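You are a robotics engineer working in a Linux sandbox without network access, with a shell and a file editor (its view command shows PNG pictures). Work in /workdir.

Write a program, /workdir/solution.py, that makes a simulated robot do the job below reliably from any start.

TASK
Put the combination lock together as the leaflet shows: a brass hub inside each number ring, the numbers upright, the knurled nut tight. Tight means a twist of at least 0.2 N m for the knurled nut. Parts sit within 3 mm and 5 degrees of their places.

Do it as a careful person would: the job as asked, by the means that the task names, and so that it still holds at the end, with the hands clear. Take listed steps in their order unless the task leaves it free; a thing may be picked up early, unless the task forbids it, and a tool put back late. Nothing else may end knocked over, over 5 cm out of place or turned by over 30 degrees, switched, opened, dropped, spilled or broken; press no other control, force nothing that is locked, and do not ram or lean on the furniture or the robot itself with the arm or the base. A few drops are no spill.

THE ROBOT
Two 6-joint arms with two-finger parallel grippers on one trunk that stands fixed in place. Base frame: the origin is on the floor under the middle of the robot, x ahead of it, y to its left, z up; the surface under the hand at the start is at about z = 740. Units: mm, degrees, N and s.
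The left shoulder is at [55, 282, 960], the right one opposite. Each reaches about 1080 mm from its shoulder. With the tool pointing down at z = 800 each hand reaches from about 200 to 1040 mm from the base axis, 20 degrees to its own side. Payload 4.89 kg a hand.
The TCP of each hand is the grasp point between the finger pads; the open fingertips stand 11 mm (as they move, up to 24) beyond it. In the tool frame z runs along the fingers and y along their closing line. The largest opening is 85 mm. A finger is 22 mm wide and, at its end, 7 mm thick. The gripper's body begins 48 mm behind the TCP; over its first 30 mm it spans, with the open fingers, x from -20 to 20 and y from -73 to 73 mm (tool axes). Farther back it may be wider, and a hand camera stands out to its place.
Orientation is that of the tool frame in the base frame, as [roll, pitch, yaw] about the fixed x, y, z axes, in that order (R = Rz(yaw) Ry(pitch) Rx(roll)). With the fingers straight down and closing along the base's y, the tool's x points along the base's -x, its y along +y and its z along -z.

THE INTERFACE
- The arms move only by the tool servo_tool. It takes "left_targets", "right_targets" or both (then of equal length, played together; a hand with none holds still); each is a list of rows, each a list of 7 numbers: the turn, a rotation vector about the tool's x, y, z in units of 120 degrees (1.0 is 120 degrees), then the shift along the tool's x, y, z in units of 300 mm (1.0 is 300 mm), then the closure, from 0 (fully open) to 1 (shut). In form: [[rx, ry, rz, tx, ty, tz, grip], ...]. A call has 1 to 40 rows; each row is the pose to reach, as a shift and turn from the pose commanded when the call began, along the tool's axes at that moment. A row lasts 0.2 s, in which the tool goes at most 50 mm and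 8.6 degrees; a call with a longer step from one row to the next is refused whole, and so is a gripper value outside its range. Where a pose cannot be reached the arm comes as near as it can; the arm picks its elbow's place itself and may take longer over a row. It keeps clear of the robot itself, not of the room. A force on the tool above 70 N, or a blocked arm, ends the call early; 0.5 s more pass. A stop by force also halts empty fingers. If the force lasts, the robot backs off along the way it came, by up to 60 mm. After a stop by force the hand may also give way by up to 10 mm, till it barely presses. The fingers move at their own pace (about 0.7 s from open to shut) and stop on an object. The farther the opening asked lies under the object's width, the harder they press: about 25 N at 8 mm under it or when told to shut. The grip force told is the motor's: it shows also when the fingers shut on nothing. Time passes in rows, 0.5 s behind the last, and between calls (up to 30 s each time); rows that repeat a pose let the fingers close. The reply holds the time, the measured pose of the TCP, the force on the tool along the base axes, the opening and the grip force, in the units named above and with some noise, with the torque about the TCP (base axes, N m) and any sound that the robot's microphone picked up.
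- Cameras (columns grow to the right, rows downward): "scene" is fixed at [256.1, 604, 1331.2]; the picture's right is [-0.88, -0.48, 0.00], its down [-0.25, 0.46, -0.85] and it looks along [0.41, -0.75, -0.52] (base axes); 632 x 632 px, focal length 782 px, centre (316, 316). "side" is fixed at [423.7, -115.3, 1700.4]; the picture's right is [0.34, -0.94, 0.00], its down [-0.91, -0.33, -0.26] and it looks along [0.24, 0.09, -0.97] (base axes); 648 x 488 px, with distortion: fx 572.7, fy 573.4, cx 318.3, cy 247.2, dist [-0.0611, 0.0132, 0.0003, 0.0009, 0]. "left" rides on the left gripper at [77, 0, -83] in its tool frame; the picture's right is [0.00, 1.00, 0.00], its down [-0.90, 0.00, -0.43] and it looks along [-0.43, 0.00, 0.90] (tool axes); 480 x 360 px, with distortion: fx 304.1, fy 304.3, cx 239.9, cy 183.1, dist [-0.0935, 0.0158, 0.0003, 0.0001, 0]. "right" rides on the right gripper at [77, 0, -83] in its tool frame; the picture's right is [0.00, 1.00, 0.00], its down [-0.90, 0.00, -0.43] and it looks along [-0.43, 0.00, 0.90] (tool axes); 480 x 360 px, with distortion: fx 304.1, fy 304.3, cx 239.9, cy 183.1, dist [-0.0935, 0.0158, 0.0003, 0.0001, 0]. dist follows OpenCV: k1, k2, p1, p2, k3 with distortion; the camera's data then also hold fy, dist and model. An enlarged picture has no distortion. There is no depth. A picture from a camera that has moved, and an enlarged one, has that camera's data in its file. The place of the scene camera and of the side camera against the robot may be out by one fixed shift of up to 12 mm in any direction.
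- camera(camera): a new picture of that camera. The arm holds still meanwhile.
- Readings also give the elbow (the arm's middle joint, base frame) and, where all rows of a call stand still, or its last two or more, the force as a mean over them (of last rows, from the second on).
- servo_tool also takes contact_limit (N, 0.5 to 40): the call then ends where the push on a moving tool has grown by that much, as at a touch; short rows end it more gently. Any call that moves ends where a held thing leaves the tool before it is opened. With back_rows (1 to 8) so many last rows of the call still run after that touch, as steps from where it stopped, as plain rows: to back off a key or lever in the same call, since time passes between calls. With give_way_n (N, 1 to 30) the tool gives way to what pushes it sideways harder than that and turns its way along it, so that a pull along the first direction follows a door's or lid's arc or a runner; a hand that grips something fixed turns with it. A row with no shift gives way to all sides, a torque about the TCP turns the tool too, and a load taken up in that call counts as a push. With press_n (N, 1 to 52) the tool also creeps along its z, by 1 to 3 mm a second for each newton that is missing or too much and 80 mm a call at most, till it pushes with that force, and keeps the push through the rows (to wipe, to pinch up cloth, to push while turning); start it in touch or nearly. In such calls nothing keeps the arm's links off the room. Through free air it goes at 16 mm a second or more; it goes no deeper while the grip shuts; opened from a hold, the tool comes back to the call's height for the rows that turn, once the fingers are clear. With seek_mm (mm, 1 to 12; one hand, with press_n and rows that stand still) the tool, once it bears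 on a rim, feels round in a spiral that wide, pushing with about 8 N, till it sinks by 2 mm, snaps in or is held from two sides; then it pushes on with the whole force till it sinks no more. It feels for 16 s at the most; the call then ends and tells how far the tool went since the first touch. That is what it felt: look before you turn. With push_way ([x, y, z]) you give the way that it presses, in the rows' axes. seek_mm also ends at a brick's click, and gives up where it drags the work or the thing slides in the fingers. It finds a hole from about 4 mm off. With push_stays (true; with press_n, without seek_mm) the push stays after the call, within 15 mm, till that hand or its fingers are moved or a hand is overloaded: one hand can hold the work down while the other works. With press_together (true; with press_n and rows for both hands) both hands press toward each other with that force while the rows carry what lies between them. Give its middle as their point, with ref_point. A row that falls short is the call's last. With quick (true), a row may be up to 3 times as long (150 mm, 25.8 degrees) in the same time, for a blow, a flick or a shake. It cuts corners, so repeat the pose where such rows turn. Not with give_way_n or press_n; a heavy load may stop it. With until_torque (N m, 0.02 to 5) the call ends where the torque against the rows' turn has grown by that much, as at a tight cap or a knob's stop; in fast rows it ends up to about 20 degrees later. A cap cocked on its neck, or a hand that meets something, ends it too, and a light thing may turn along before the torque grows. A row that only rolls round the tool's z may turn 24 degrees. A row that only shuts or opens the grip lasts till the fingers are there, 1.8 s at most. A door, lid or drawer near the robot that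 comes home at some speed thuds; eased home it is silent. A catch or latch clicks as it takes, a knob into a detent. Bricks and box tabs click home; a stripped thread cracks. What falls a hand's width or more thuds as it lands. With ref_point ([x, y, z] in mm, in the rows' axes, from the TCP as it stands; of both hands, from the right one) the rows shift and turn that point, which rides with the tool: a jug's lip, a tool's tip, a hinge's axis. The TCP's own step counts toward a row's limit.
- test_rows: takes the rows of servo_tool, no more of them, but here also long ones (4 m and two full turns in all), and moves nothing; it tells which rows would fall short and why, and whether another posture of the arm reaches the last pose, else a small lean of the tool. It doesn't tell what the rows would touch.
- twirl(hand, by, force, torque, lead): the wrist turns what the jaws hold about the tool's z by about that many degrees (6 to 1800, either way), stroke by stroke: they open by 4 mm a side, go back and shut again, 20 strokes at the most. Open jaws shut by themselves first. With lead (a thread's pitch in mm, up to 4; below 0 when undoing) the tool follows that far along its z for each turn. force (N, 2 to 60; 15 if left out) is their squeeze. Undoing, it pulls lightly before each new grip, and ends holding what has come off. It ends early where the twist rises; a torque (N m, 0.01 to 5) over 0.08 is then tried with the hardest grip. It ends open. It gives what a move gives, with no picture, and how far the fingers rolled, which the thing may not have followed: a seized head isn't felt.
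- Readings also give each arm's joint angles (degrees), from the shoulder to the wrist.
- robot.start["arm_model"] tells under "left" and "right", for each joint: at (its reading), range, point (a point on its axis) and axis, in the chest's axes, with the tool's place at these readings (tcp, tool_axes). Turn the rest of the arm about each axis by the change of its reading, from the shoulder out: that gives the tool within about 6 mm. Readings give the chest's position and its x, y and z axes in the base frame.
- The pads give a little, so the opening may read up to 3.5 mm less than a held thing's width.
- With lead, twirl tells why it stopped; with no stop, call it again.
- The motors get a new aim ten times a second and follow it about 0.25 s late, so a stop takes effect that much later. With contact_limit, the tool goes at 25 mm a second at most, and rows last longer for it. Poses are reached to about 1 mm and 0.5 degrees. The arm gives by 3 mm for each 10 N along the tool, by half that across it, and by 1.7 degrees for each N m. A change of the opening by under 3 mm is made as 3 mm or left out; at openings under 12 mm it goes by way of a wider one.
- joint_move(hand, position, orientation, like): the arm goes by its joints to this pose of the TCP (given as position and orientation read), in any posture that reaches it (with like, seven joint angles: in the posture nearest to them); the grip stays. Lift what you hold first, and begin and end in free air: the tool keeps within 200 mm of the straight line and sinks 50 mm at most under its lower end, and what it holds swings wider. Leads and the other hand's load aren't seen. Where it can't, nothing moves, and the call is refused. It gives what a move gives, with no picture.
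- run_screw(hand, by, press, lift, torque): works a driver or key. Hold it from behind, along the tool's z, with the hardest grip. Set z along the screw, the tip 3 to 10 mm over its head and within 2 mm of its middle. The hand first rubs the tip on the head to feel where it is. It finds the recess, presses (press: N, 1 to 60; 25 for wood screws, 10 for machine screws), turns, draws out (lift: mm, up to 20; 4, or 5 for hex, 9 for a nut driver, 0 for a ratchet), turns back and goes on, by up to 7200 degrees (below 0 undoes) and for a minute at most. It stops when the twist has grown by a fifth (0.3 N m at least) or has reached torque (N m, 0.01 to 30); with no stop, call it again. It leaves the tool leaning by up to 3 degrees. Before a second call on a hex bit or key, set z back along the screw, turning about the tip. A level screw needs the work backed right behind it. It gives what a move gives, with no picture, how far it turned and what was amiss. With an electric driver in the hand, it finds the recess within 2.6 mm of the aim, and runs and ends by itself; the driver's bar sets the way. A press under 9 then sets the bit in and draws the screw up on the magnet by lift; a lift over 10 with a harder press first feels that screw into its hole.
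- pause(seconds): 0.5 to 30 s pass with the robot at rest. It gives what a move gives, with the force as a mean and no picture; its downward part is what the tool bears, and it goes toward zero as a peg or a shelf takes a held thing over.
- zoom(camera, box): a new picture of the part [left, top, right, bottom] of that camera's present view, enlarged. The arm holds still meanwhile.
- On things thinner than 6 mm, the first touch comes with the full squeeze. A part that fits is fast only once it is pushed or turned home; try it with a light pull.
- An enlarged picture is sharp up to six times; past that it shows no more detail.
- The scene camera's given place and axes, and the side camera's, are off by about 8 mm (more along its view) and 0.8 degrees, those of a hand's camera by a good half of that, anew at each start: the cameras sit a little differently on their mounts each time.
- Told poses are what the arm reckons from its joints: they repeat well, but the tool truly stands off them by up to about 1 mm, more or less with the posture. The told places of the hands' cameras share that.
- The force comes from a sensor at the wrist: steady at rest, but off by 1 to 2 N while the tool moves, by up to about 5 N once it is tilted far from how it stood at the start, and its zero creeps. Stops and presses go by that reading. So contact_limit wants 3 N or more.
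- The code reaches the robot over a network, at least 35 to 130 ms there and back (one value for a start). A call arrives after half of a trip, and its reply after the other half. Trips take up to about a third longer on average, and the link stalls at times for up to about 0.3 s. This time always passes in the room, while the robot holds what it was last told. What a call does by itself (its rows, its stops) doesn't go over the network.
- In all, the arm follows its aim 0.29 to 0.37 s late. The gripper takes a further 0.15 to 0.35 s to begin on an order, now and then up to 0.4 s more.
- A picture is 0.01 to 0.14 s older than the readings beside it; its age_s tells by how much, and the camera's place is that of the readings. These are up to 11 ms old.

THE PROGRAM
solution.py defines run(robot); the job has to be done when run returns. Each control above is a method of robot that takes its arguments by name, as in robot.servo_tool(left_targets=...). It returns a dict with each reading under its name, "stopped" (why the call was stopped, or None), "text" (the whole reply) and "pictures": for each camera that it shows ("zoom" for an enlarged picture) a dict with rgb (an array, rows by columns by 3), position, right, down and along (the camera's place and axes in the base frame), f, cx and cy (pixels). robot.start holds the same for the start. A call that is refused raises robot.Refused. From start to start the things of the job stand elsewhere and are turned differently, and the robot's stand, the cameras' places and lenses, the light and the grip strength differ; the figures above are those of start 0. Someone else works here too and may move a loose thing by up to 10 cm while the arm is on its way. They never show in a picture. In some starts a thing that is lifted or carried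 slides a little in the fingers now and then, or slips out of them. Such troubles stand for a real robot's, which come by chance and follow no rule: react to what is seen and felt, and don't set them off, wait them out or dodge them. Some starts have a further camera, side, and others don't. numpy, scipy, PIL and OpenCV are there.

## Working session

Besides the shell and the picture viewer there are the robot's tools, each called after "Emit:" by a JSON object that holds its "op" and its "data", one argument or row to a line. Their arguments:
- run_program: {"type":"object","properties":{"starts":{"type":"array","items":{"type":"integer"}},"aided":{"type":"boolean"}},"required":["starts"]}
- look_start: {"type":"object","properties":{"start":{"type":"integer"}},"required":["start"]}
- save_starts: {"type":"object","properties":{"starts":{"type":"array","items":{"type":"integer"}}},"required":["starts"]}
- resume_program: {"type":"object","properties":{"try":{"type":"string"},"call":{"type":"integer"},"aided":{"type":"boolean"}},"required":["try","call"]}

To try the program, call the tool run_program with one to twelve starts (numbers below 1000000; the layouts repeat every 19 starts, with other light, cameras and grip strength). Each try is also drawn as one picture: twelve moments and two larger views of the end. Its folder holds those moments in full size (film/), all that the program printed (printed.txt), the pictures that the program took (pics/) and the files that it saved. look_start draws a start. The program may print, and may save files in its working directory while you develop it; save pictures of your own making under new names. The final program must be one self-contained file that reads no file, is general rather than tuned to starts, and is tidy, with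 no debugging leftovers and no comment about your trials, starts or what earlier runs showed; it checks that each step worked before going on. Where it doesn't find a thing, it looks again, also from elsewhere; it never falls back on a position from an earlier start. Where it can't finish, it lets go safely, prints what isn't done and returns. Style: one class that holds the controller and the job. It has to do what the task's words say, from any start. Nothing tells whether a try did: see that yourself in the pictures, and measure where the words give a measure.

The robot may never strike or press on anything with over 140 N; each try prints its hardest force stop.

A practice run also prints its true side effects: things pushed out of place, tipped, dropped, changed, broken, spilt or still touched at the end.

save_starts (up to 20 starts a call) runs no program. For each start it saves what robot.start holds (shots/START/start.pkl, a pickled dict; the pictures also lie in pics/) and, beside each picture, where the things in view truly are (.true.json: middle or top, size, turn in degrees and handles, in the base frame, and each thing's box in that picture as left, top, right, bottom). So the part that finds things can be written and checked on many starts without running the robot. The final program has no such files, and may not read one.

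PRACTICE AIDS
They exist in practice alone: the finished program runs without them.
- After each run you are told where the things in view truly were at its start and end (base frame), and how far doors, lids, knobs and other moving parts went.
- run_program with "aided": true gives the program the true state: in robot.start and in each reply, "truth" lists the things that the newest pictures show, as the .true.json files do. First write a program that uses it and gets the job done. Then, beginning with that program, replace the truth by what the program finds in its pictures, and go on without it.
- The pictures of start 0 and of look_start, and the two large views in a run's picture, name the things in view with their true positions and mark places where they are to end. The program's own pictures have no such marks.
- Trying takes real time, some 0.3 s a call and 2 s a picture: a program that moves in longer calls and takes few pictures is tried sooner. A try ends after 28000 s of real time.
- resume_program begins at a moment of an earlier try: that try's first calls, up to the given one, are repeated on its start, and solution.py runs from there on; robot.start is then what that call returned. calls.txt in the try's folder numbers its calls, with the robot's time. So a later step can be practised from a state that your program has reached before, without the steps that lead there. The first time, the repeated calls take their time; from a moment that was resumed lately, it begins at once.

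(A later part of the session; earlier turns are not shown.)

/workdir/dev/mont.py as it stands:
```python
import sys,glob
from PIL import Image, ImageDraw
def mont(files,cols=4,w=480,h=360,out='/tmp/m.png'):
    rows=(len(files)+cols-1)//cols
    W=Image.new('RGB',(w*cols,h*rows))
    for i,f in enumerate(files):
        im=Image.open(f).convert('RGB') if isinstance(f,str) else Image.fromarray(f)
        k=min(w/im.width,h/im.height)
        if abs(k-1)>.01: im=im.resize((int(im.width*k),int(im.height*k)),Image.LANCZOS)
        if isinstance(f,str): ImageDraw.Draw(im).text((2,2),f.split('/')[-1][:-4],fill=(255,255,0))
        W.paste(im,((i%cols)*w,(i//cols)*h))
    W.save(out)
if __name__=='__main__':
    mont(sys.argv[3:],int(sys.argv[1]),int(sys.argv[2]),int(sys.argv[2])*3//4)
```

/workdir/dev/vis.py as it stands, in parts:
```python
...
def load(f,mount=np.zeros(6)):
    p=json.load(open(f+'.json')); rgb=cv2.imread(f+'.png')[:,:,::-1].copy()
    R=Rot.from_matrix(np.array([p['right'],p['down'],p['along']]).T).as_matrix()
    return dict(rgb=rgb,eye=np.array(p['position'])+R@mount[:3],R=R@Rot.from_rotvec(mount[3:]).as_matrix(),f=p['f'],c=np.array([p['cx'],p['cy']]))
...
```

```bash
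cd /workdir && python3 - <<'E'
import json,glob,collections
c=collections.Counter()
for d in sorted(glob.glob('shots/*')):
    seen={}
    for f in glob.glob(d+'/pics/*.true.json'):
        j=json.load(open(f))
        for x in (j if isinstance(j,list) else j.get('things',j)):
            seen[(x['name'],tuple(x.get('centre',x.get('top',[0]))))]=x.get('tilt')
    for (n,p),t in seen.items():
        if any(k in n for k in('hub','ring','washer','collar','nut')): c[n,t]+=1
print(len(glob.glob('shots/*')),sorted(c.items(),key=str))
E
grep -vE 'ID (identify|thorough)|locate calibrate' runs/010_start1/log.txt | grep -B12 -A3 'fell short' | cut -c1-200 | head -60
```

```text
19 [(('brass hub', 0), 71), (('brass hub', 31), 1), (('brass hub', 37), 1), (('brass hub', 48), 1), (('brass hub', 53), 1), (('brass hub', 90), 1), (('end collar', 0), 18), (('end collar', 18), 1), (('knurled nut', 0), 18), (('knurled nut', 41), 1), (('number ring', 0), 66), (('number ring', 16), 1), (('number ring', 18), 1), (('number ring', 19), 1), (('number ring', 20), 1), (('number ring', 23), 1), (('number ring', 24), 2), (('number ring', 26), 1), (('number ring', 27), 1), (('number ring', 32), 1), (('thrust washer', 0), 19)]
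[178|358s|589] ID examine collar z84 [ 717.77 -527.06  746.78] d [-6.83  8.23 -6.91] tilt [ 53.65 -32.89] score 0.15 184 0.9s REJ
[178|358s|591] ID examine nut z84 [ 719.67 -525.14  748.09] d [-4.93 10.15 -5.59] tilt [ 56.73 -31.26] score 0.20 184 0.8s REJ
[187|387s|644] ID examine hub z91 [ 581.14 -421.37  742.62] d [ -6.88  13.03 -10.55] tilt [-1.31  0.52] score 0.08 1 0.1s REJ
[187|387s|644] ID examine ring z91 [ 589.06 -418.04  745.85] d [ 1.05 16.36 -7.32] tilt [-3.13  0.83] score 0.07 1 0.1s REJ
[187|387s|644] ID examine washer z91 [ 587.35 -424.67  746.45] d [-0.66  9.73 -6.72] tilt [-3.86 -2.77] score 0.12 1 0.0s REJ
[187|387s|645] ID examine collar z91 [ 583.72 -428.4   749.72] d [-4.29  6.   -3.45] tilt [-2.01  0.05] score 0.05 1 0.1s REJ
[187|387s|645] ID examine nut z91 [ 584.56 -422.18  747.06] d [-3.46 12.22 -6.11] tilt [-2.38  4.99] score 0.09 1 0.1s REJ
[187|387s|646] ID examine hub z91 [ 578.17 -423.99  759.06] d [-9.85 10.41  5.89] tilt [38.27 44.17] score 0.27 184 0.8s REJ
[187|387s|648] ID examine ring z91 [ 590.42 -440.38  754.12] d [ 2.4  -5.98  0.95] tilt [ 44.21 -43.65] score 0.19 184 0.9s REJ
[187|387s|649] ID examine washer z91 [ 578.92 -450.6   742.9 ] d [ -9.1  -16.19 -10.27] tilt [ 63.02 -23.15] score 0.37 184 0.7s 
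[187|387s|651] ID examine collar z91 [ 581.71 -451.86  755.56] d [ -6.3  -17.46   2.39] tilt [ 53.76 -34.08] score 0.29 184 0.9s REJ
[187|387s|652] ID examine nut z91 [ 583.23 -450.74  751.64] d [ -4.78 -16.33  -1.53] tilt [ 63.01 -23.78] score 0.29 184 0.9s REJ
[199|437s|746] EXC RuntimeError('the left arm fell short of its aim') 
[199|437s|746] ==== STEP 2 hub
[200|441s|749] EXC RuntimeError('the left arm fell short of its aim') 
[200|441s|749] ==== STEP 2 hub
[218|470s|789] ID examine hub z110 [629.01   3.46 773.92] d [ -4.01 -10.46   6.61] tilt [1.49 1.57] score 0.08 1 0.0s REJ
[218|470s|789] ID examine ring z110 [626.89   6.43 772.51] d [-6.14 -7.49  5.19] tilt [-1.74  2.44] score 0.07 1 0.1s REJ
--
[275|660s|1130] ID examine collar z150 [187.25 -40.6  759.9 ] d [ 1.17 -1.78 10.91] tilt [67.69  0.33] score 0.33 184 0.7s REJ
[275|660s|1131] ID examine nut z150 [191.93 -45.78 745.65] d [ 5.84 -6.97 -3.33] tilt [68.87  0.16] score 0.34 184 0.7s REJ
[289|707s|1208] ID examine hub z161 [186.73 143.46 743.03] d [-13.6   11.33  -5.85] tilt [1.27 0.68] score 0.05 1 0.0s REJ
[289|707s|1208] ID examine ring z161 [210.71 148.55 755.62] d [10.38 16.43  6.74] tilt [ 0.74 -0.33] score 0.02 1 0.0s REJ
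[289|707s|1208] ID examine washer z161 [211.04 129.43 754.59] d [10.72 -2.7   5.71] tilt [ 0.41 -0.3 ] score 0.04 1 0.0s REJ
[289|707s|1208] ID examine collar z161 [210.87 137.21 754.87] d [10.54  5.08  6.  ] tilt [0.47 0.08] score 0.03 1 0.0s REJ
[289|707s|1209] ID examine nut z161 [207.14 138.08 753.6 ] d [6.81 5.95 4.73] tilt [-1.   -0.13] score 0.03 1 0.0s REJ
[289|707s|1210] ID examine hub z161 [191.33 118.29 751.05] d [ -8.99 -13.83   2.18] tilt [70.84  0.25] score 0.22 184 0.6s REJ
[289|707s|1211] ID examine ring z161 [201.66 149.28 752.49] d [ 1.33 17.15  3.61] tilt [78.45 -0.13] score 0.15 184 0.7s REJ
[289|707s|1212] ID examine washer z161 [195.23 148.16 758.72] d [-5.09 16.04  9.85] tilt [77.33 -0.13] score 0.30 184 0.5s REJ
[289|707s|1214] ID examine collar z161 [191.73 132.43 747.42] d [-8.6   0.3  -1.46] tilt [69.67 -0.63] score 0.15 184 0.7s REJ
[289|707s|1214] ID examine nut z161 [204.36 122.58 747.43] d [ 4.03 -9.54 -1.45] tilt [79.91 -0.16] score 0.14 184 0.6s REJ
[291|718s|1218] EXC RuntimeError('the right arm fell short of its aim') 
[291|718s|1218] ==== STEP 2 hub
[311|755s|1261] ID examine hub z172 [629.09   4.09 775.7 ] d [-3.93 -9.83  8.38] tilt [-1.16  3.01] score 0.10 1 0.0s REJ
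[311|755s|1261] ID examine ring z172 [629.3    4.51 769.31] d [-3.72 -9.41  2.  ] tilt [1.59 2.5 ] score 0.07 1 0.0s REJ
--
[368|934s|1551] ID examine collar z212 [ 190.76 -111.07  750.56] d [11.12 15.9  10.58] tilt [66.58 -0.16] score 0.20 184 0.7s REJ
[368|934s|1552] ID examine nut z212 [ 180.79 -111.47  769.61] d [ 1.15 15.5  29.63] tilt [71.97 -0.25] score 0.25 184 0.7s REJ
[371|940s|1558] ID examine hub z213 [189.95 -49.14 746.33] d [  3.87 -11.77  -1.31] tilt [-2.68  1.64] score 0.04 1 0.0s REJ
[371|940s|1558] ID examine ring z213 [172.64 -44.18 739.94] d [-13.44  -6.81  -7.7 ] tilt [0.64 0.14] score 0.02 1 0.0s REJ
[371|940s|1558] ID examine washer z213 [170.16 -45.16 754.66] d [-15.93  -7.8    7.02] tilt [-0.14  0.04] score 0.04 1 0.0s REJ
[371|940s|1559] ID examine collar z213 [180.72 -41.81 744.89] d [-5.37 -4.44 -2.75] tilt [-1.23 -0.77] score 0.05 1 0.0s REJ
[371|940s|1559] ID examine nut z213 [181.24 -45.08 749.1 ] d [-4.84 -7.72  1.46] tilt [1.74 1.61] score 0.06 1 0.0s REJ
[371|940s|1560] ID examine hub z213 [188.49 -32.85 756.1 ] d [2.4  4.52 8.46] tilt [69.81 -0.4 ] score 0.24 184 0.7s REJ
[371|940s|1561] ID examine ring z213 [186.14 -39.25 760.45] d [ 0.05 -1.88 12.81] tilt [74.91 -0.42] score 0.30 184 0.8s REJ
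[371|940s|1562] ID examine washer z213 [191.87 -40.04 762.25] d [ 5.78 -2.68 14.61] tilt [67.14  0.15] score 0.30 184 0.6s REJ
[371|940s|1563] ID examine collar z213 [192.14 -40.36 746.91] d [ 6.06 -3.   -0.74] tilt [67.08 -0.04] score 0.32 184 0.7s REJ
[371|940s|1563] ID examine nut z213 [188.64 -43.71 756.09] d [ 2.55 -6.35  8.45] tilt [72.61 -0.13] score 0.47 184 0.7s 
[373|951s|1571] EXC RuntimeError('the left arm fell short of its aim') 
[373|951s|1571] ==== STEP 2 hub
[392|986s|1614] ID examine hub z224 [629.     3.51 773.62] d [ -4.03 -10.41   6.31] tilt [0.16 0.91] score 0.10 1 0.1s REJ
[392|986s|1614] ID examine ring z224 [629.34   4.3  768.58] d [-3.69 -9.62  1.26] tilt [0.95 2.79] score 0.08 1 0.1s REJ
--
[429|1106s|1770] ID examine collar z248 [ 714.61 -526.78  757.68] d [-9.11  6.57  0.11] tilt [ 56.4  -32.17] score 0.18 184 0.7s REJ
[429|1106s|1771] ID examine nut z248 [ 718.39 -526.48  750.5 ] d [-5.34  6.86 -7.07] tilt [ 56.08 -31.92] score 0.19 184 0.7s REJ
[448|1161s|1840] ID examine hub z263 [ 184.15 -118.97  750.93] d [ 5.24 11.99  4.41] tilt [0.3  0.68] score 0.06 1 0.0s REJ
[448|1161s|1840] ID examine ring z263 [ 176.11 -146.39  756.22] d [ -2.8  -15.44   9.71] tilt [ 2.92 -0.88] score 0.03 1 0.0s REJ
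[448|1161s|1840] ID examine washer z263 [ 181.64 -122.75  747.95] d [2.73 8.2  1.43] tilt [0.75 1.21] score 0.04 1 0.0s REJ
[448|1161s|1840] ID examine collar z263 [ 181.15 -146.61  743.75] d [  2.24 -15.65  -2.76] tilt [2.97 0.17] score 0.04 1 0.0s REJ
[448|1161s|1840] ID examine nut z263 [ 183.28 -142.15  747.7 ] d [  4.37 -11.19   1.19] tilt [ 2.05 -0.93] score 0.06 1 0.0s REJ
```

```bash
cd /workdir && python3 - <<'E'
import glob,re,collections,numpy as np
rows=[]
for d in sorted(glob.glob('runs/0{09}*')+glob.glob('runs/009*')+glob.glob('runs/010*')):
    L=open(d+'/log.txt').read()
    best={}
    for w,k,z,c,t,sc,n in re.findall(r'ID (examine|identify) (\w+) z(\d+) \[(.*?)\] d \[.*?\] tilt \[(.*?)\] score (\S+) (\d+)',L):
        c=np.array(c.split(),float); t=np.sin(np.radians(np.array(t.split(),float))); tilt=np.degrees(np.arcsin(min(1,np.hypot(*t))))
        if float(sc)>best.get(z,(0,))[0]: best[z]=(float(sc),w,k,c,tilt,n)
    ok=[(k,np.array(c.split(),float)) for k,c in re.findall(r'locate relook (\w+) z\d+ \[(.*?)\] .*s $',L,re.M)]
    for z,(sc,w,k,c,tilt,n) in best.items():
        if sc>0.40: rows.append((w,k,any(kk==k and np.linalg.norm((cc-c)[:2])<7 for kk,cc in ok),sc,tilt,c,d,z,n))
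import pickle; pickle.dump(rows,open('/tmp/rows.pkl','wb'))
for w in('examine','identify'):
  for k in('hub','ring','washer','collar','nut'):
    for tr in(True,False):
        r=[x for x in rows if x[:3]==(w,k,tr)]
        if r: print(w,k,'conf' if tr else 'unconf',len(r),'score',np.percentile([x[3] for x in r],[0,10,50,90,100]).round(2),'tilt',np.percentile([x[4] for x in r],[0,10,50,90,100]).round())
seen=set()
for x in rows:
    if x[0]=='examine' and not x[2]:
        key=(x[6],x[1],tuple((x[5]/15).round()))
        if key in seen: continue
        seen.add(key); print(x[6][5:],x[1],x[7],x[3],round(x[4]),x[5].round())
E
```

```text
examine hub conf 8 score [0.57 0.57 0.82 0.87 0.89] tilt [0. 0. 0. 3. 8.]
examine hub unconf 12 score [0.41 0.41 0.42 0.49 0.53] tilt [12. 19. 78. 89. 90.]
examine ring conf 15 score [0.44 0.66 0.95 1.   1.01] tilt [ 0.  0.  0. 90. 90.]
examine ring unconf 9 score [0.41 0.42 0.44 0.58 0.61] tilt [15. 15. 78. 90. 90.]
examine washer conf 10 score [0.63 0.68 0.73 0.74 0.78] tilt [ 0.  0.  0.  9. 89.]
examine washer unconf 70 score [0.41 0.41 0.5  0.73 0.84] tilt [ 0. 73. 79. 79. 89.]
examine collar conf 2 score [1.02 1.02 1.03 1.04 1.04] tilt [0. 0. 0. 0. 0.]
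examine collar unconf 8 score [0.41 0.42 0.44 0.69 0.7 ] tilt [ 0.  0. 79. 79. 80.]
examine nut conf 17 score [0.53 0.53 0.59 0.62 0.65] tilt [0. 0. 0. 0. 1.]
examine nut unconf 17 score [0.42 0.46 0.53 0.69 0.71] tilt [ 0.  0.  0. 74. 90.]
identify hub conf 75 score [0.44 0.59 0.74 0.84 0.88] tilt [ 0.  0.  0. 43. 90.]
identify hub unconf 4 score [0.41 0.42 0.54 0.77 0.82] tilt [ 0.  0. 42. 86. 88.]
identify ring conf 73 score [0.52 0.69 0.93 0.99 1.01] tilt [ 0.  0.  0. 18. 32.]
identify ring unconf 22 score [0.51 0.57 0.98 1.   1.  ] tilt [ 0.  0.  0. 16. 81.]
identify washer conf 35 score [0.44 0.5  0.62 0.77 0.77] tilt [0. 0. 1. 3. 3.]
identify washer unconf 212 score [0.41 0.41 0.46 0.63 0.77] tilt [ 0.  2. 76. 89. 90.]
identify collar conf 23 score [0.41 0.88 0.91 1.05 1.06] tilt [ 0.  0.  0.  1. 18.]
identify collar unconf 25 score [0.46 0.54 0.88 1.02 1.05] tilt [ 0.  0.  0. 81. 81.]
identify nut conf 29 score [0.46 0.49 0.52 0.67 0.73] tilt [ 0.  0.  1.  3. 90.]
identify nut unconf 58 score [0.41 0.48 0.63 0.67 0.7 ] tilt [0. 0. 0. 0. 2.]
010_start1 nut 36 0.52 0 [ 544. -164.  758.]
010_start1 washer 175 0.6 74 [588.  22. 766.]
010_start1 nut 213 0.47 73 [189. -44. 756.]
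010_start1 washer 227 0.42 74 [588.  23. 769.]
010_start1 washer 397 0.42 79 [579.  19. 773.]
010_start1 washer 415 0.41 79 [ 591. -436.  742.]
010_start1 washer 577 0.41 74 [558. -36. 769.]
010_start1 washer 777 0.41 69 [ 201. -113.  740.]
010_start1 washer 1313 0.75 0 [519.  55. 760.]
010_start1 nut 1332 0.54 0 [ 544. -165.  757.]
010_start1 washer 1513 0.45 78 [561.   0. 770.]
010_start1 ring 1644 0.57 15 [736. -25. 750.]
010_start1 hub 1789 0.42 70 [189. -52. 760.]
010_start1 hub 1881 0.42 69 [185. -25. 771.]
010_start11 collar 82 0.7 0 [577. -19. 755.]
010_start11 washer 101 0.45 79 [584. 118. 771.]
010_start11 washer 184 0.42 79 [ 593. -337.  738.]
010_start11 ring 229 0.44 79 [560.  63. 772.]
010_start12 washer 60 0.47 79 [615.  -4. 773.]
010_start12 washer 113 0.42 69 [524.  64. 760.]
010_start12 hub 151 0.41 13 [683. -13. 777.]
010_start12 washer 173 0.41 79 [ 640. -436.  747.]
010_start12 nut 277 0.44 90 [679. -47. 777.]
010_start12 washer 280 0.52 79 [636.  18. 770.]
010_start12 hub 354 0.41 78 [ 719. -266.  764.]
010_start12 washer 583 0.41 78 [ 721. -260.  763.]
010_start12 washer 675 0.74 79 [639.  15. 759.]
010_start12 nut 712 0.69 0 [455. -90. 748.]
010_start12 washer 948 0.43 79 [ 708. -273.  749.]
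010_start12 washer 1003 0.41 78 [ 636. -312.  751.]
010_start12 washer 1029 0.41 78 [524.  72. 758.]
010_start12 washer 1494 0.41 78 [ 634. -311.  758.]
010_start12 washer 1902 0.56 79 [ 639. -312.  743.]
010_start12 washer 1927 0.41 69 [525.  70. 755.]
010_start12 washer 2042 0.53 79 [ 718. -264.  758.]
010_start12 ring 2742 0.42 78 [610. -35. 785.]
010_start13 hub 276 0.5 89 [507. 105. 760.]
010_start3 washer 144 0.68 89 [528. 208. 744.]
010_start3 ring 145 0.43 90 [519. 202. 735.]
010_start3 hub 152 0.53 90 [507. 202. 758.]
010_start3 collar 158 0.43 79 [563. 146. 757.]
010_start3 nut 196 0.42 76 [181. -36. 757.]
010_start3 hub 207 0.41 88 [626. 102. 780.]
010_start3 washer 208 0.64 74 [612. 170. 771.]
010_start3 washer 268 0.55 74 [587. 169. 768.]
010_start3 collar 272 0.45 79 [564. 108. 761.]
010_start3 hub 331 0.41 78 [563. 105. 770.]
010_start3 ring 401 0.44 90 [533. 202. 741.]
010_start3 ring 414 0.42 78 [560. 149. 774.]
010_start3 washer 432 0.41 79 [ 582. -302.  735.]
010_start5 collar 74 0.68 0 [706. -77. 754.]
010_start5 collar 91 0.52 80 [611.   1. 771.]
010_start5 washer 93 0.65 81 [606. -43. 773.]
010_start5 ring 137 0.5 72 [246. 172. 739.]
```

```bash
cd /workdir && grep -E 'FAULT|LOCK|SURVEY' runs/010_start1/log.txt | head -6 | cut -c1-200; grep 'ID examine hub' runs/010_start1/log.txt | sed -n 1,24p | cut -c1-150; python3 - <<'E'
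import glob,re,sys
sys.path.insert(0,'dev')
from mont import mont
z=sorted(glob.glob('runs/010_start1/pics/*_zoom.png'),key=lambda f:int(re.findall(r'(\d+)_zoom',f)[0]))
mont([z[i-1] for i in range(110,118)],4,480,360)
E
```

```text
[6|10s|13] LOCK [594.86 -18.58 867.5 ] -0.19999999999999996 (np.int64(780), -238, 214, np.float64(-0.4))
[47|75s|97] LOCK [600.33 -19.45 867.33] -0.09999999999999998 (np.int64(787), -244, 201, np.float64(0.1))
[72|116s|199] SURVEY [('ring', 645, 67, 754, 0), ('ring', 736, -26, 750, 15), ('ring', 748, 133, 746, 0), ('hub', 683, 125, 755, 0), ('hub', 679, 1, 756, 0), ('hub', 745, 71, 747, 0), ('washer', 519, 
[118|185s|267] FAULT beside hub
[893|2395s|3250] SURVEY [('ring', 736, -26, 750, 15), ('ring', 748, 133, 746, 0), ('hub', 679, 1, 756, 0), ('washer', 519, 55, 759, 2), ('collar', 525, 206, 754, 0), ('ring', 567, -94, 754, 0), ('nut'
[1301|3462s|4528] SURVEY [('ring', 736, -26, 750, 15), ('hub', 679, 1, 756, 0), ('washer', 519, 55, 759, 2), ('collar', 525, 206, 754, 0), ('ring', 567, -94, 754, 0), ('nut', 544, -164, 758, 0), ('was
[69|110s|187] ID examine hub z36 [ 544.12 -160.81  763.12] d [1.28 2.7  4.63] tilt [0.85 4.29] score 0.12 1 0.0s REJ
[69|110s|188] ID examine hub z36 [ 548.19 -165.75  755.83] d [ 5.36 -2.24 -2.66] tilt [-42.93  35.1 ] score 0.16 184 0.6s REJ
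[141|226s|324] ID examine hub z60 [629.15   3.81 774.93] d [ -3.88 -10.11   7.62] tilt [-1.75  2.07] score 0.09 1 0.0s REJ
[141|226s|325] ID examine hub z60 [630.31   5.66 778.03] d [-2.72 -8.26 10.71] tilt [-85.9   -2.23] score 0.19 184 0.7s REJ
[144|237s|335] ID examine hub z61 [631.31 -13.   771.35] d [-1.65  7.08  4.04] tilt [-0.45  0.11] score 0.36 1 0.1s 
[144|237s|336] ID examine hub z61 [631.31 -13.   771.35] d [-1.65  7.08  4.04] tilt [-0.45  0.11] score 0.36 184 0.7s 
[146|242s|344] ID examine hub z62 [629.25 -42.64 773.21] d [-3.65 11.44  5.9 ] tilt [-0.26 -0.69] score 0.08 1 0.0s REJ
[146|242s|346] ID examine hub z62 [630.07 -45.8  780.34] d [-2.84  8.28 13.02] tilt [89.6  -0.25] score 0.23 184 0.7s REJ
[149|252s|356] ID examine hub z63 [592.1   12.69 778.8 ] d [-6.92 -1.29 11.48] tilt [ 1.78 -3.73] score 0.08 1 0.1s REJ
[149|252s|357] ID examine hub z63 [586.67   3.28 770.29] d [-12.36 -10.7    2.97] tilt [87.62 -1.37] score 0.29 184 0.7s REJ
[152|263s|370] ID examine hub z64 [591.15 -43.87 768.16] d [-7.76 10.16  0.84] tilt [1.68 0.27] score 0.06 1 0.0s REJ
[152|263s|371] ID examine hub z64 [592.66 -49.03 773.57] d [-6.24  4.99  6.25] tilt [ 0.3  75.77] score 0.17 184 0.7s REJ
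[154|271s|379] ID examine hub z65 [572.46   8.08 768.02] d [ 7.44 -5.96  0.71] tilt [-1.99  3.77] score 0.12 1 0.0s REJ
[154|271s|380] ID examine hub z65 [573.13   5.25 777.6 ] d [ 8.1  -8.79 10.28] tilt [58.42  6.07] score 0.24 184 0.7s REJ
[156|278s|390] ID examine hub z66 [569.58  -5.21 774.18] d [ 4.61 14.75  6.87] tilt [ 5.13 -0.59] score 0.05 1 0.1s REJ
[156|278s|391] ID examine hub z66 [576.32 -24.44 772.75] d [11.36 -4.47  5.44] tilt [68.18 -0.1 ] score 0.14 184 0.7s REJ
[158|284s|400] ID examine hub z67 [572.22 -48.24 771.46] d [7.31 5.72 4.14] tilt [-0.91 -3.49] score 0.10 1 0.0s REJ
[158|284s|402] ID examine hub z67 [571.36 -53.84 771.96] d [6.45 0.13 4.65] tilt [ 0.17 78.19] score 0.29 184 0.7s REJ
[176|352s|568] ID examine hub z83 [ 581.54 -421.18  741.3 ] d [-11.46  15.72 -15.15] tilt [-2.66  1.18] score 0.08 1 0.1s REJ
[176|352s|570] ID examine hub z83 [ 578.4  -424.1   758.75] d [-14.6   12.8    2.31] tilt [38.63 44.86] score 0.27 184 0.7s REJ
[178|358s|581] ID examine hub z84 [ 726.71 -550.3   752.99] d [  2.11 -15.    -0.69] tilt [-0.55 -1.55] score 0.06 1 0.1s REJ
[178|358s|584] ID examine hub z84 [ 718.23 -525.34  746.53] d [-6.38  9.95 -7.16] tilt [ 54.98 -32.7 ] score 0.24 184 0.8s REJ
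[187|387s|644] ID examine hub z91 [ 581.14 -421.37  742.62] d [ -6.88  13.03 -10.55] tilt [-1.31  0.52] score 0.08 1 0.1s REJ
[187|387s|646] ID examine hub z91 [ 578.17 -423.99  759.06] d [-9.85 10.41  5.89] tilt [38.27 44.17] score 0.27 184 0.8s REJ
```

View /tmp/m.png

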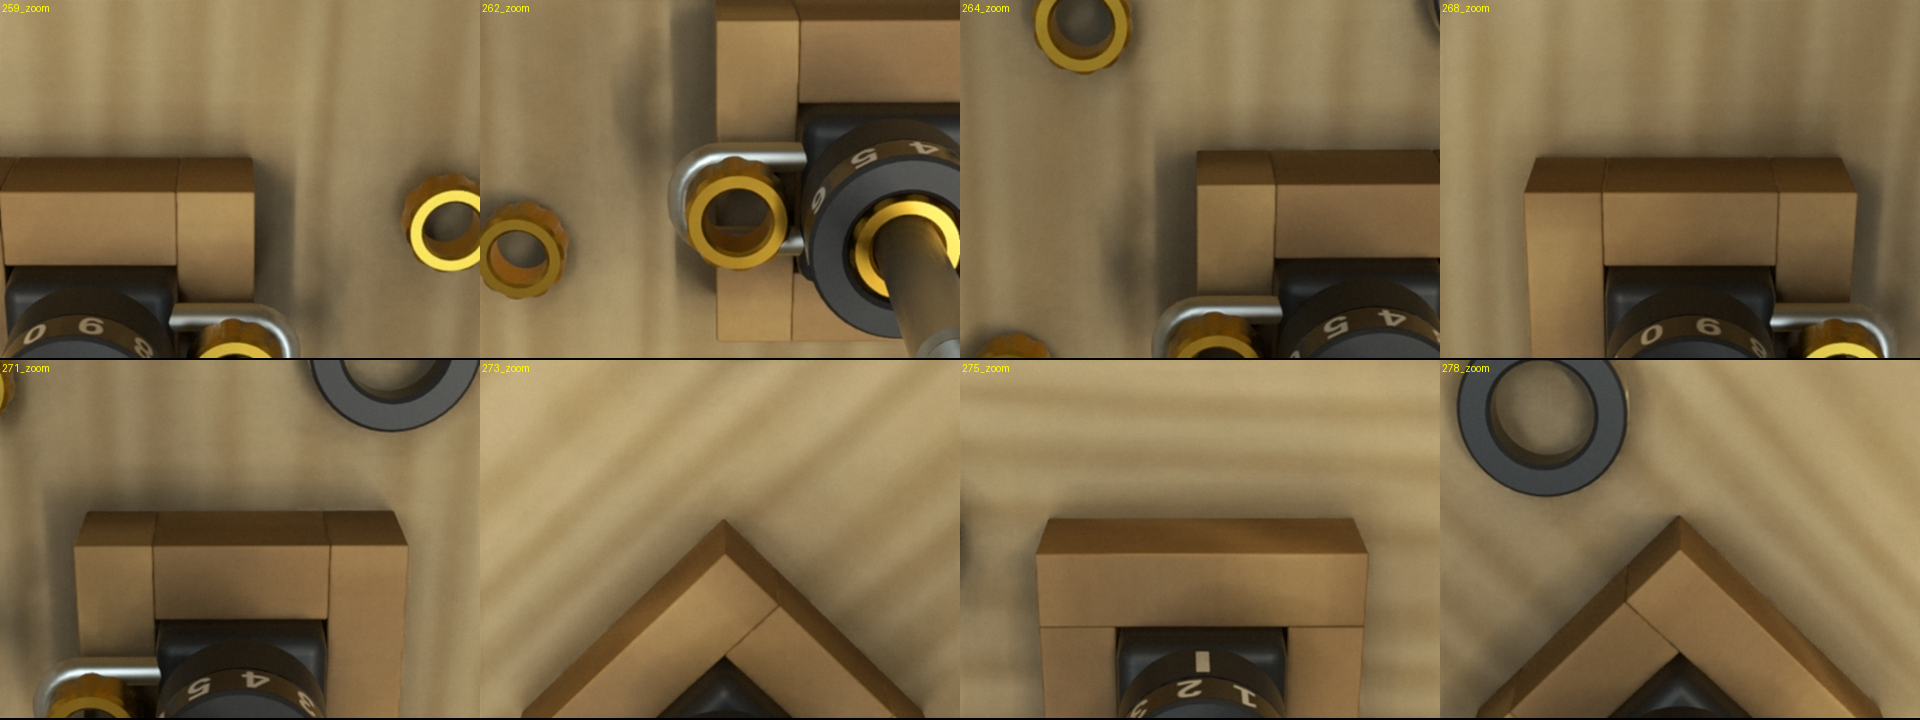

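```bash
cd /workdir && for s in 5 13; do echo "## $s"; awk '/STEP 8/{p=1} /STEP 9/{p=0} p' runs/010_start$s/log.txt | grep -E 'servo_tool|relook|EXC|HELD|FAULT' | sed -E 's/ M \[[^]]*\]//; s/; the commanded pose is now the measured one//; s/ d \[[^]]*\]//; s/\|[0-9]+s\|[0-9]+//' | cut -c1-190; grep CAL runs/010_start$s/log.txt; done
```

```text
## 5
[356] locate relook washer z159 [571.06  54.98 758.78] tilt [-0.72  0.17] score 0.66 8 0.2s 
[358]    servo_tool left [571.1, 55.3, 777.2] [-179.9, 0.0, -180.0] F [0.4, -0.3, 0.2] gap 41.5 [] None
[360] FAULT lift washer
[361]    servo_tool left [571.0, 55.1, 917.7] [-179.9, 0.0, -180.0] F [1.0, 0.4, 0.4] gap 59.7 ['heard: thud'] None
[362] EXC RuntimeError('injected') 
[371] locate relook washer z163 [569.77  28.88 749.96] tilt [0.09 0.26] score 0.72 8 0.2s 
[373]    servo_tool left [570.3, 28.9, 770.7] [179.9, -0.3, 100.1] F [-0.4, 0.7, 1.8] gap 42.3 ['stopped in row 6 (left hand): the force on the tool changed '] 
[375] EXC RuntimeError('the fingers missed the washer') 
[384] locate relook washer z167 [572.13  29.49 749.76] tilt [-0.01 -0.08] score 0.59 8 0.2s 
[386]    servo_tool left [572.1, 29.6, 770.8] [179.9, -0.1, -89.9] F [0.2, 1.0, 4.3] gap 41.2 [] None
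[387]    servo_tool left [572.2, 29.1, 774.5] [179.9, 0.0, -89.9] F [0.0, 1.0, 2.3] gap 22.3 ['stopped in row 2 (left hand): the held thing left the tool'] 
[388] EXC RuntimeError('the fingers missed the washer') 
[389] EXC RuntimeError('the left arm fell short of its aim') 
[397] locate relook washer z171 [573.06  28.92 749.82] tilt [0.19 0.1 ] score 0.71 8 0.2s 
[399]    servo_tool left [573.4, 29.1, 770.6] [180.0, 0.0, 100.2] F [0.4, 0.5, 2.7] gap 42.0 [] None
[401] EXC RuntimeError('the fingers missed the washer') 
[414] locate relook washer z178 [576.25  29.68 749.5 ] tilt [-0.1  -0.25] score 0.63 8 0.2s 
[416]    servo_tool left [576.5, 30.0, 770.9] [-180.0, 0.1, -80.1] F [1.5, 0.8, 2.5] gap 41.5 ['stopped in row 6 (left hand): the force on the tool changed '] 
[421] HELD washer True [ 0.31  0.   21.4 ] -> [ 1.29  0.   20.88] lean -0.1 -> 0.8 roll -0.1 below 1.4 gap 30.4
[424]    servo_tool left [652.1, -20.0, 878.8] [179.9, 0.7, 179.8] F [-0.1, 0.3, 0.6] gap 30.4 ['stopped in row 7 (left hand): the force on the tool changed '] 
[428] HELD washer True [ 1.29  0.   20.88] -> [ 1.17  0.   20.75] lean 0.8 -> 1.1 roll -0.1 below 1.6 gap 30.4
[431]    servo_tool left [651.4, -20.1, 866.1] [-179.7, 1.4, -179.8] F [-0.7, 1.5, 4.3] gap 30.4 [] None
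[23|36s|44] CAL left [ 1.12  1.75 -3.3   0.36  0.21  0.38] [650.69 -19.23 867.7 ]
[41|69s|77] CAL right [-3.88 -0.54  7.96  0.24  0.12  0.25] [650.77 -20.93 867.51]
## 13
[417] locate relook washer z197 [521.49 105.18 759.81] tilt [-0.46  0.28] score 0.79 8 0.2s 
[419]    servo_tool left [521.0, 104.8, 778.3] [-179.8, 0.2, -179.9] F [0.5, 0.0, 0.1] gap 41.6 [] None
[421] FAULT travel washer
[422]    servo_tool left [631.0, 29.7, 910.1] [179.6, -0.3, -179.9] F [0.4, -0.3, -0.4] gap 60.0 ['heard: thud'] None
[423] EXC RuntimeError('injected') 
[433] locate relook washer z201 [552.71  74.04 751.42] tilt [-0.09 -0.02] score 0.87 8 0.2s 
[435]    servo_tool left [551.8, 79.9, 771.4] [180.0, 0.0, 100.0] F [0.5, 0.6, 3.6] gap 41.6 [] None
[437]    servo_tool left [551.7, 79.8, 818.4] [179.9, 0.0, 100.0] F [0.0, -0.2, -0.8] gap 21.2 ['stopped in row 3 (left hand): the held thing left the tool'] 
[437] EXC RuntimeError('stopped in row 3 (left hand): the held thing left the tool') 
[447] locate relook washer z205 [555.96  76.23 752.07] tilt [0.99 1.38] score 0.52 8 0.2s 
[452] locate relook washer z206 [554.69  76.51 751.61] tilt [-0.    0.03] score 0.89 8 0.2s 
[456] locate relook washer z207 [555.89  76.57 751.37] tilt [0.78 0.63] score 0.52 8 0.2s 
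[458]    servo_tool left [555.7, 80.8, 771.4] [180.0, 0.0, -80.1] F [0.1, 0.2, 2.3] gap 41.2 [] None
[459]    servo_tool left [556.3, 80.2, 775.2] [180.0, -0.1, -80.1] F [1.3, -0.1, 1.2] gap 22.8 ['stopped in row 2 (left hand): the held thing left the tool'] 
[460] EXC RuntimeError('the fingers missed the washer') 
[461] EXC RuntimeError('the left arm fell short of its aim') 
[469] locate relook washer z211 [556.38  79.26 751.28] tilt [-0.03 -0.07] score 0.84 8 0.2s 
[471]    servo_tool left [556.8, 79.3, 771.2] [-179.9, 0.1, 100.1] F [0.0, 1.1, 3.6] gap 42.0 [] None
[472]    servo_tool left [557.6, 79.4, 775.4] [179.9, -0.1, 100.0] F [0.9, 0.0, 1.2] gap 22.8 ['stopped in row 2 (left hand): the held thing left the tool'] 
[473] EXC RuntimeError('the fingers missed the washer') 
[474] EXC RuntimeError('the left arm fell short of its aim') 
[482] locate relook washer z215 [556.01  79.05 751.18] tilt [-0.04  0.06] score 0.83 8 0.2s 
[484]    servo_tool left [552.6, 81.4, 771.6] [180.0, 0.1, 140.0] F [0.1, 0.4, 3.4] gap 41.6 [] None
[486]    servo_tool left [552.5, 81.3, 818.8] [180.0, 0.2, 140.0] F [0.8, 0.1, -0.7] gap 21.6 ['stopped in row 3 (left hand): the held thing left the tool'] 
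[486] EXC RuntimeError('stopped in row 3 (left hand): the held thing left the tool') 
[496] locate relook washer z219 [555.02  77.08 751.28] tilt [-0.06  0.06] score 0.84 8 0.2s 
[498]    servo_tool left [550.3, 80.9, 771.6] [180.0, 0.0, 140.2] F [-0.2, 0.9, 3.8] gap 41.6 [] None
[501]    servo_tool left [580.4, 60.4, 918.4] [179.9, -0.2, 155.8] F [0.3, 0.3, -0.6] gap 21.2 ['stopped in row 3 (left hand): the held thing left the tool'] 
[501] EXC RuntimeError('stopped in row 3 (left hand): the held thing left the tool') 
[511] locate relook washer z224 [542.12  77.2  751.55] tilt [-0.06 -0.02] score 0.90 8 0.2s 
[513]    servo_tool left [542.6, 76.8, 771.4] [-180.0, 0.1, 110.1] F [-0.5, 0.4, 3.2] gap 41.2 [] None
[514]    servo_tool left [542.7, 77.2, 775.2] [179.9, 0.1, 110.1] F [-0.2, 0.5, 0.7] gap 23.2 ['stopped in row 1 (left hand): the held thing left the tool'] 
[515] EXC RuntimeError('the fingers missed the washer') 
[516] EXC RuntimeError('the left arm fell short of its aim') 
[525] locate relook washer z229 [544.51  78.81 750.45] tilt [-0.15  0.26] score 0.57 8 0.2s 
[527]    servo_tool left [544.7, 80.8, 771.5] [-179.8, 0.0, -80.0] F [0.2, 1.0, 3.8] gap 42.4 [] None
[529]    servo_tool left [543.7, 80.9, 818.3] [-179.8, 0.0, -80.0] F [0.9, 0.4, -0.6] gap 21.2 ['stopped in row 3 (left hand): the held thing left the tool'] 
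[529] EXC RuntimeError('stopped in row 3 (left hand): the held thing left the tool') 
[539] locate relook washer z233 [548.69  78.86 751.48] tilt [0.02 0.08] score 0.88 8 0.2s 
[541]    servo_tool left [549.8, 77.5, 771.7] [180.0, 0.1, 140.0] F [-0.3, -0.3, 2.7] gap 41.6 [] None
[543]    servo_tool left [549.6, 77.4, 821.0] [180.0, 0.2, 140.0] F [0.4, 0.4, -0.4] gap 21.6 ['stopped in row 3 (left hand): the held thing left the tool'] 
[543] EXC RuntimeError('stopped in row 3 (left hand): the held thing left the tool') 
[554] locate relook washer z238 [547.57  76.81 750.91] tilt [0.59 0.42] score 0.63 8 0.2s 
[559] locate relook washer z239 [546.45  76.17 751.41] tilt [-0.06  0.06] score 0.87 8 0.2s 
[563] locate relook washer z240 [547.57  76.97 750.62] tilt [0.66 0.33] score 0.62 8 0.2s 
[567] locate relook washer z241 [546.63  76.47 751.12] tilt [-0.1   0.08] score 0.87 8 0.2s 
[567] EXC RuntimeError('no steady grasp was found on the washer') 
[572] locate relook washer z242 [547.32  76.79 750.77] tilt [0.14 0.39] score 0.57 8 0.2s 
[576] locate relook washer z243 [546.46  76.24 751.31] tilt [-0.08  0.07] score 0.87 8 0.2s 
[580] locate relook washer z244 [547.35  76.85 750.59] tilt [0.18 0.34] score 0.59 8 0.2s 
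[584] locate relook washer z245 [546.71  76.35 751.26] tilt [-0.09  0.07] score 0.85 8 0.2s 
[586]    servo_tool left [546.9, 76.6, 771.6] [-180.0, 0.0, 139.9] F [1.3, 0.5, 0.4] gap 41.6 ['stopped in row 6 (left hand): the force on the tool changed '] 
[588]    servo_tool left [546.4, 76.7, 838.1] [-180.0, 0.0, 140.0] F [1.0, 0.8, -0.5] gap 21.6 ['stopped in row 3 (left hand): the held thing left the tool'] 
[588] EXC RuntimeError('stopped in row 3 (left hand): the held thing left the tool') 
[599] locate relook washer z250 [546.62  76.18 751.15] tilt [0.46 0.54] score 0.63 8 0.2s 
[601]    servo_tool left [545.8, 79.8, 771.6] [-180.0, 0.0, -80.1] F [1.0, 0.8, 2.7] gap 41.6 [] None
[603]    servo_tool left [546.1, 79.6, 819.5] [-180.0, 0.0, -80.1] F [0.8, 0.6, -0.8] gap 21.6 ['stopped in row 3 (left hand): the held thing left the tool'] 
[603] EXC RuntimeError('stopped in row 3 (left hand): the held thing left the tool') 
[613] locate relook washer z254 [550.4   76.38 751.47] tilt [-0.05  0.06] score 0.86 8 0.2s 
[615]    servo_tool left [548.5, 77.4, 771.3] [180.0, 0.1, 140.1] F [0.8, 0.0, 0.2] gap 41.6 ['stopped in row 6 (left hand): the force on the tool changed '] 
[617]    servo_tool left [548.4, 77.2, 820.9] [179.9, 0.2, 140.1] F [0.5, 0.4, -1.0] gap 21.2 ['stopped in row 3 (left hand): the held thing left the tool'] 
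[617] EXC RuntimeError('stopped in row 3 (left hand): the held thing left the tool') 
[627] locate relook washer z258 [553.53  79.42 751.29] tilt [-0.06  0.05] score 0.86 8 0.2s 
[629]    servo_tool left [551.2, 81.0, 771.5] [-179.9, 0.0, 140.2] F [0.3, 0.3, 1.9] gap 41.2 [] None
[634] HELD washer True [-2.8   0.   20.21] -> [-2.24  0.   20.34] lean -0.1 -> 1.0 roll 0.2 below 2.0 gap 30.4
[637]    servo_tool left [598.4, 30.5, 866.9] [179.9, 0.8, 179.9] F [-0.4, 0.4, 3.1] gap 30.4 [] None
[23|39s|36] CAL left [-1.52  1.   -5.07 -0.32 -0.16  0.22] [601.06  30.74 868.48]
[41|72s|76] CAL right [-2.78  2.57 -2.22  0.12  0.04  0.5 ] [600.45  29.44 867.28]
```

View /workdir/runs/010_start12/film.png

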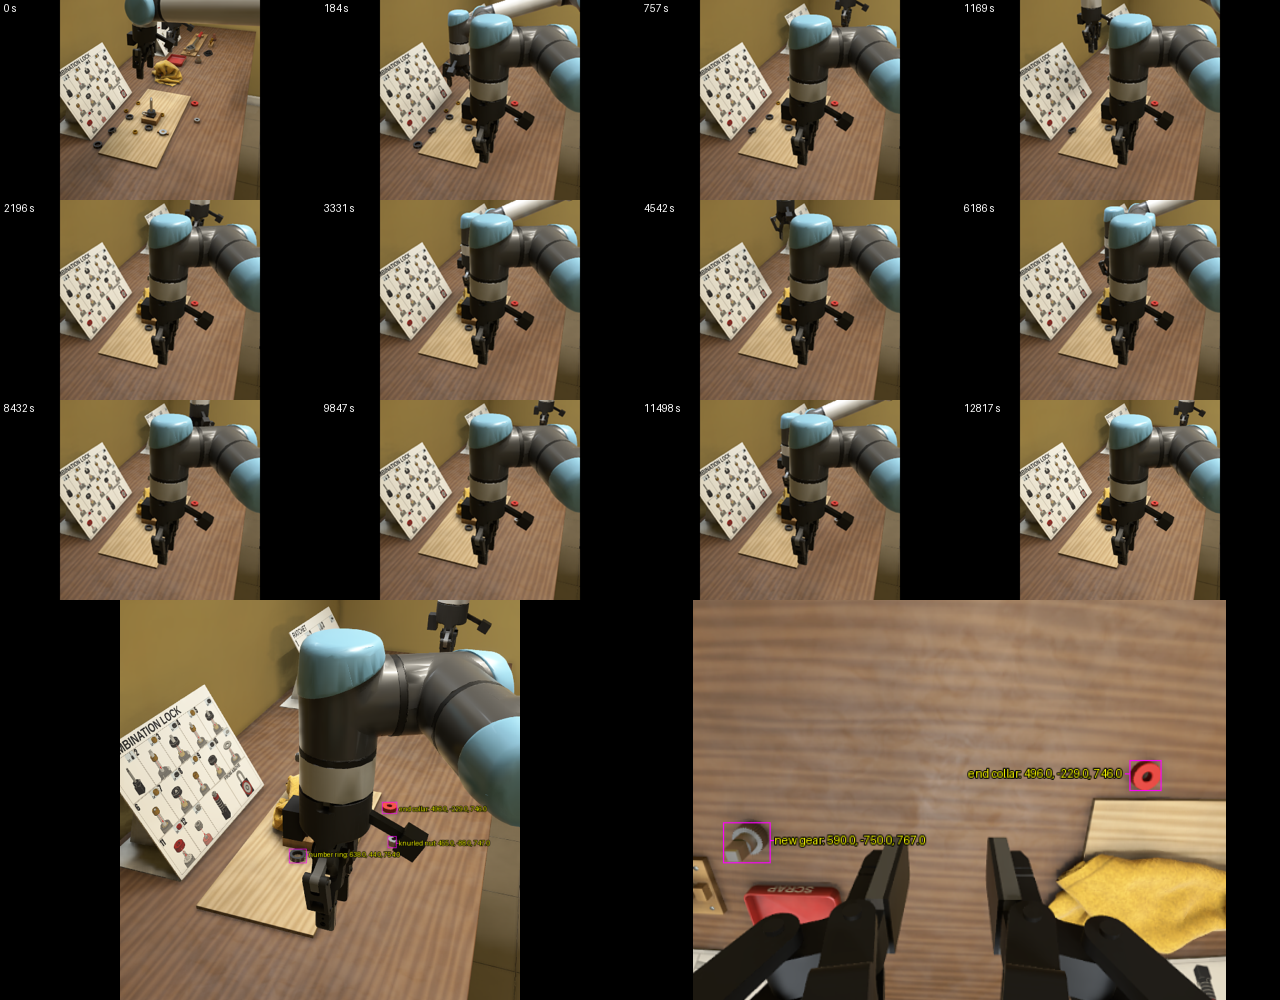

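```bash
cd /workdir && grep -vE 'ID (identify|examine|thorough)|locate calibrate' runs/010_start12/log.txt | awk -F'|' '{t=$2+0} t>380 && t<2600' | cut -c1-260 | head -30; python3 - <<'E'
import glob,re,sys,json
sys.path.insert(0,'dev')
from mont import mont
import numpy as np
z=sorted(glob.glob('runs/010_start12/pics/*_zoom.png'),key=lambda f:int(re.findall(r'(\d+)_zoom',f)[0]))
sel=[]
for i,f in enumerate(z[:800]):
    j=json.load(open(f.replace('.png','.json')))
    p=np.array(j['position']); 
    if j['f']<1300 and p[1]<-330 and p[0]>450: sel.append(f); print(i+1,f[-12:],p.round(),round(j['f']))
mont(sel[:8],4,400,300)
E
```

```text
[216|513s|902] SURVEY [('ring', 637, 44, 756, 0), ('ring', 749, -2, 755, 0), ('ring', 794, 207, 746, 0), ('ring', 780, 109, 751, 19), ('hub', 790, -55, 747, 0), ('washer', 569, 55, 759, 2), ('hub', 614, -69, 755, 0), ('collar', 497, -228, 745, 0), ('nut', 455,
[216|513s|902] plan hub [790.46 -55.36 746.55] right cost 0.1 yaw -0 lean -0 in hand [ 0.    0.   20.34] 0.1s
[216|513s|903] plan hub [613.97 -69.2  754.76] right cost 2.3 yaw -90 lean -0 in hand [ 4.    0.   20.34] 0.6s
[216|513s|903] plan hub [ 759.11 -124.59  755.42] right cost 0.1 yaw -0 lean -0 in hand [ 0.    0.   20.34] 0.1s
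[219|523s|909] locate relook hub z129 [791.74 -53.85 745.08] d [ 1.28  1.51 -1.47] tilt [-0.03  0.08] score 0.76 8 0.3s 
[219|523s|909] plan hub [791.74 -53.85 745.08] right cost 0.1 yaw -0 lean -0 in hand [ 0.    0.   20.34] 0.1s
[221|527s|912]    servo_tool right [792.2, -54.4, 765.3] [-179.9, -0.1, 179.9] F [-0.6, -0.2, 0.3] M [0.01, -0.09, 0.01] gap 29.5 [] None
[226|533s|918] locate measure_held hub z130 [678.78 -19.3  890.14] d [ 0.15  1.13 -0.24] tilt [-0.34  0.52] score 0.69 5 0.3s 
[226|533s|918] HELD hub True [ 0.43  0.   20.22] -> [ 0.29  0.   20.46] lean -0.1 -> -0.4 roll 0.4 below -2.0 gap 20.9
[227|533s|919] locate measure_tip barrel z131 [650.08 -20.   867.14] d [1.13 0.13 0.26] tilt [-0.14  0.05] score 0.52 1 0.1s 
[229|540s|926]    servo_tool right [650.9, -19.9, 824.3] [179.6, -0.3, 179.9] F [-1.0, -0.5, 3.4] M [-0.02, -0.04, -0.02] gap 20.9 [] None
[229|540s|926] RELEASE hub over seat [0.34 0.25 0.46] F [-1.0, -0.5, 3.4]
[233|545s|930] locate find_on_spindle hub z132 [650.39 -19.71 804.51] d [0.22 0.3  1.14] tilt [0.12 0.04] score 0.51 1 0.1s 
[233|545s|930] result True
[233|545s|930] ==== STEP 1 ring
[233|545s|931] plan ring [637.04  43.88 755.51] left cost 2.0 yaw -70 lean 7 in hand [ 0.11  0.   20.05] 0.4s
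[233|545s|932] plan ring [748.92  -2.1  755.4 ] right cost 0.2 yaw -10 lean -0 in hand [ 0.    0.   19.25] 0.1s
[233|545s|932] plan ring [794.04 206.84 746.46] left cost 0.1 yaw -0 lean -0 in hand [ 0.    0.   19.25] 0.1s
[233|545s|932] plan ring [780.07 108.91 751.22] left cost 2.4 yaw 0 lean -15 in hand [-0.35  0.   20.56] 0.0s
[237|554s|940] locate relook ring z133 [794.29 206.96 746.03] d [ 0.25  0.12 -0.43] tilt [0.17 0.03] score 0.87 8 0.3s 
[237|554s|940] NUMBERS kept [0. 0. 1.]
[237|554s|940] plan ring [794.29 206.96 746.03] left cost 0.1 yaw -0 lean -0 in hand [ 0.    0.   19.25] 0.1s
[239|558s|942]    servo_tool left [793.9, 207.1, 765.3] [-179.9, -0.2, -179.8] F [-0.4, -0.6, -0.1] M [0.08, -0.05, 0.01] gap 45.4 [] None
[244|566s|952] locate measure_held ring z134 [679.32 -19.45 890.33] d [-0.24  0.11 -0.39] tilt [-0.   -0.12] score 0.58 5 0.3s 
[244|566s|952] NUMBERS kept [-0. -0.  1.]
[244|566s|952] HELD ring True [-0.46 -0.   19.27] -> [-0.21  0.   19.67] lean -0.0 -> -0.0 roll -0.0 below -2.4 gap 33.8
[245|566s|953] locate measure_tip barrel z135 [648.98 -20.15 867.79] d [-1.19 -0.14 -0.14] tilt [0.31 0.06] score 0.50 1 0.1s 
[247|573s|960]    servo_tool left [649.1, -19.9, 824.4] [179.9, 0.0, -179.8] F [-1.3, -0.1, 5.2] M [0.14, -0.02, 0.0] gap 33.8 [] None
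[247|573s|960] RELEASE ring over seat [0.39 0.29 0.31] F [-1.3, -0.1, 5.2]
[251|578s|965] locate find_on_spindle ring z136 [648.81 -19.95 805.3 ] d [-0.11  0.21  0.87] tilt [0.37 0.01] score 0.76 1 0.1s 
63 154_zoom.png [ 647. -349. 1177.] 532
78 175_zoom.png [ 561. -436. 1000.] 1224
79 177_zoom.png [ 738. -518. 1005.] 1225
80 180_zoom.png [ 728. -492. 1001.] 1224
81 182_zoom.png [ 698. -532. 1007.] 1223
88 192_zoom.png [ 558. -436. 1004.] 1223
158 338_zoom.png [ 647. -350. 1177.] 532
173 356_zoom.png [ 562. -438.  999.] 1225
174 358_zoom.png [ 692. -536. 1011.] 1224
181 368_zoom.png [ 558. -438. 1004.] 1223
225 434_zoom.png [ 592. -365. 1005.] 1228
283 584_zoom.png [ 649. -349. 1176.] 534
298 602_zoom.png [ 560. -413.  999.] 1223
383 755_zoom.png [ 646. -349. 1178.] 533
400 779_zoom.png [ 661. -342. 1000.] 1225
569 014_zoom.png [ 646. -349. 1178.] 534
586 039_zoom.png [ 662. -342.  997.] 1223
678 165_zoom.png [ 646. -349. 1177.] 534
695 189_zoom.png [ 661. -341.  998.] 1224
```

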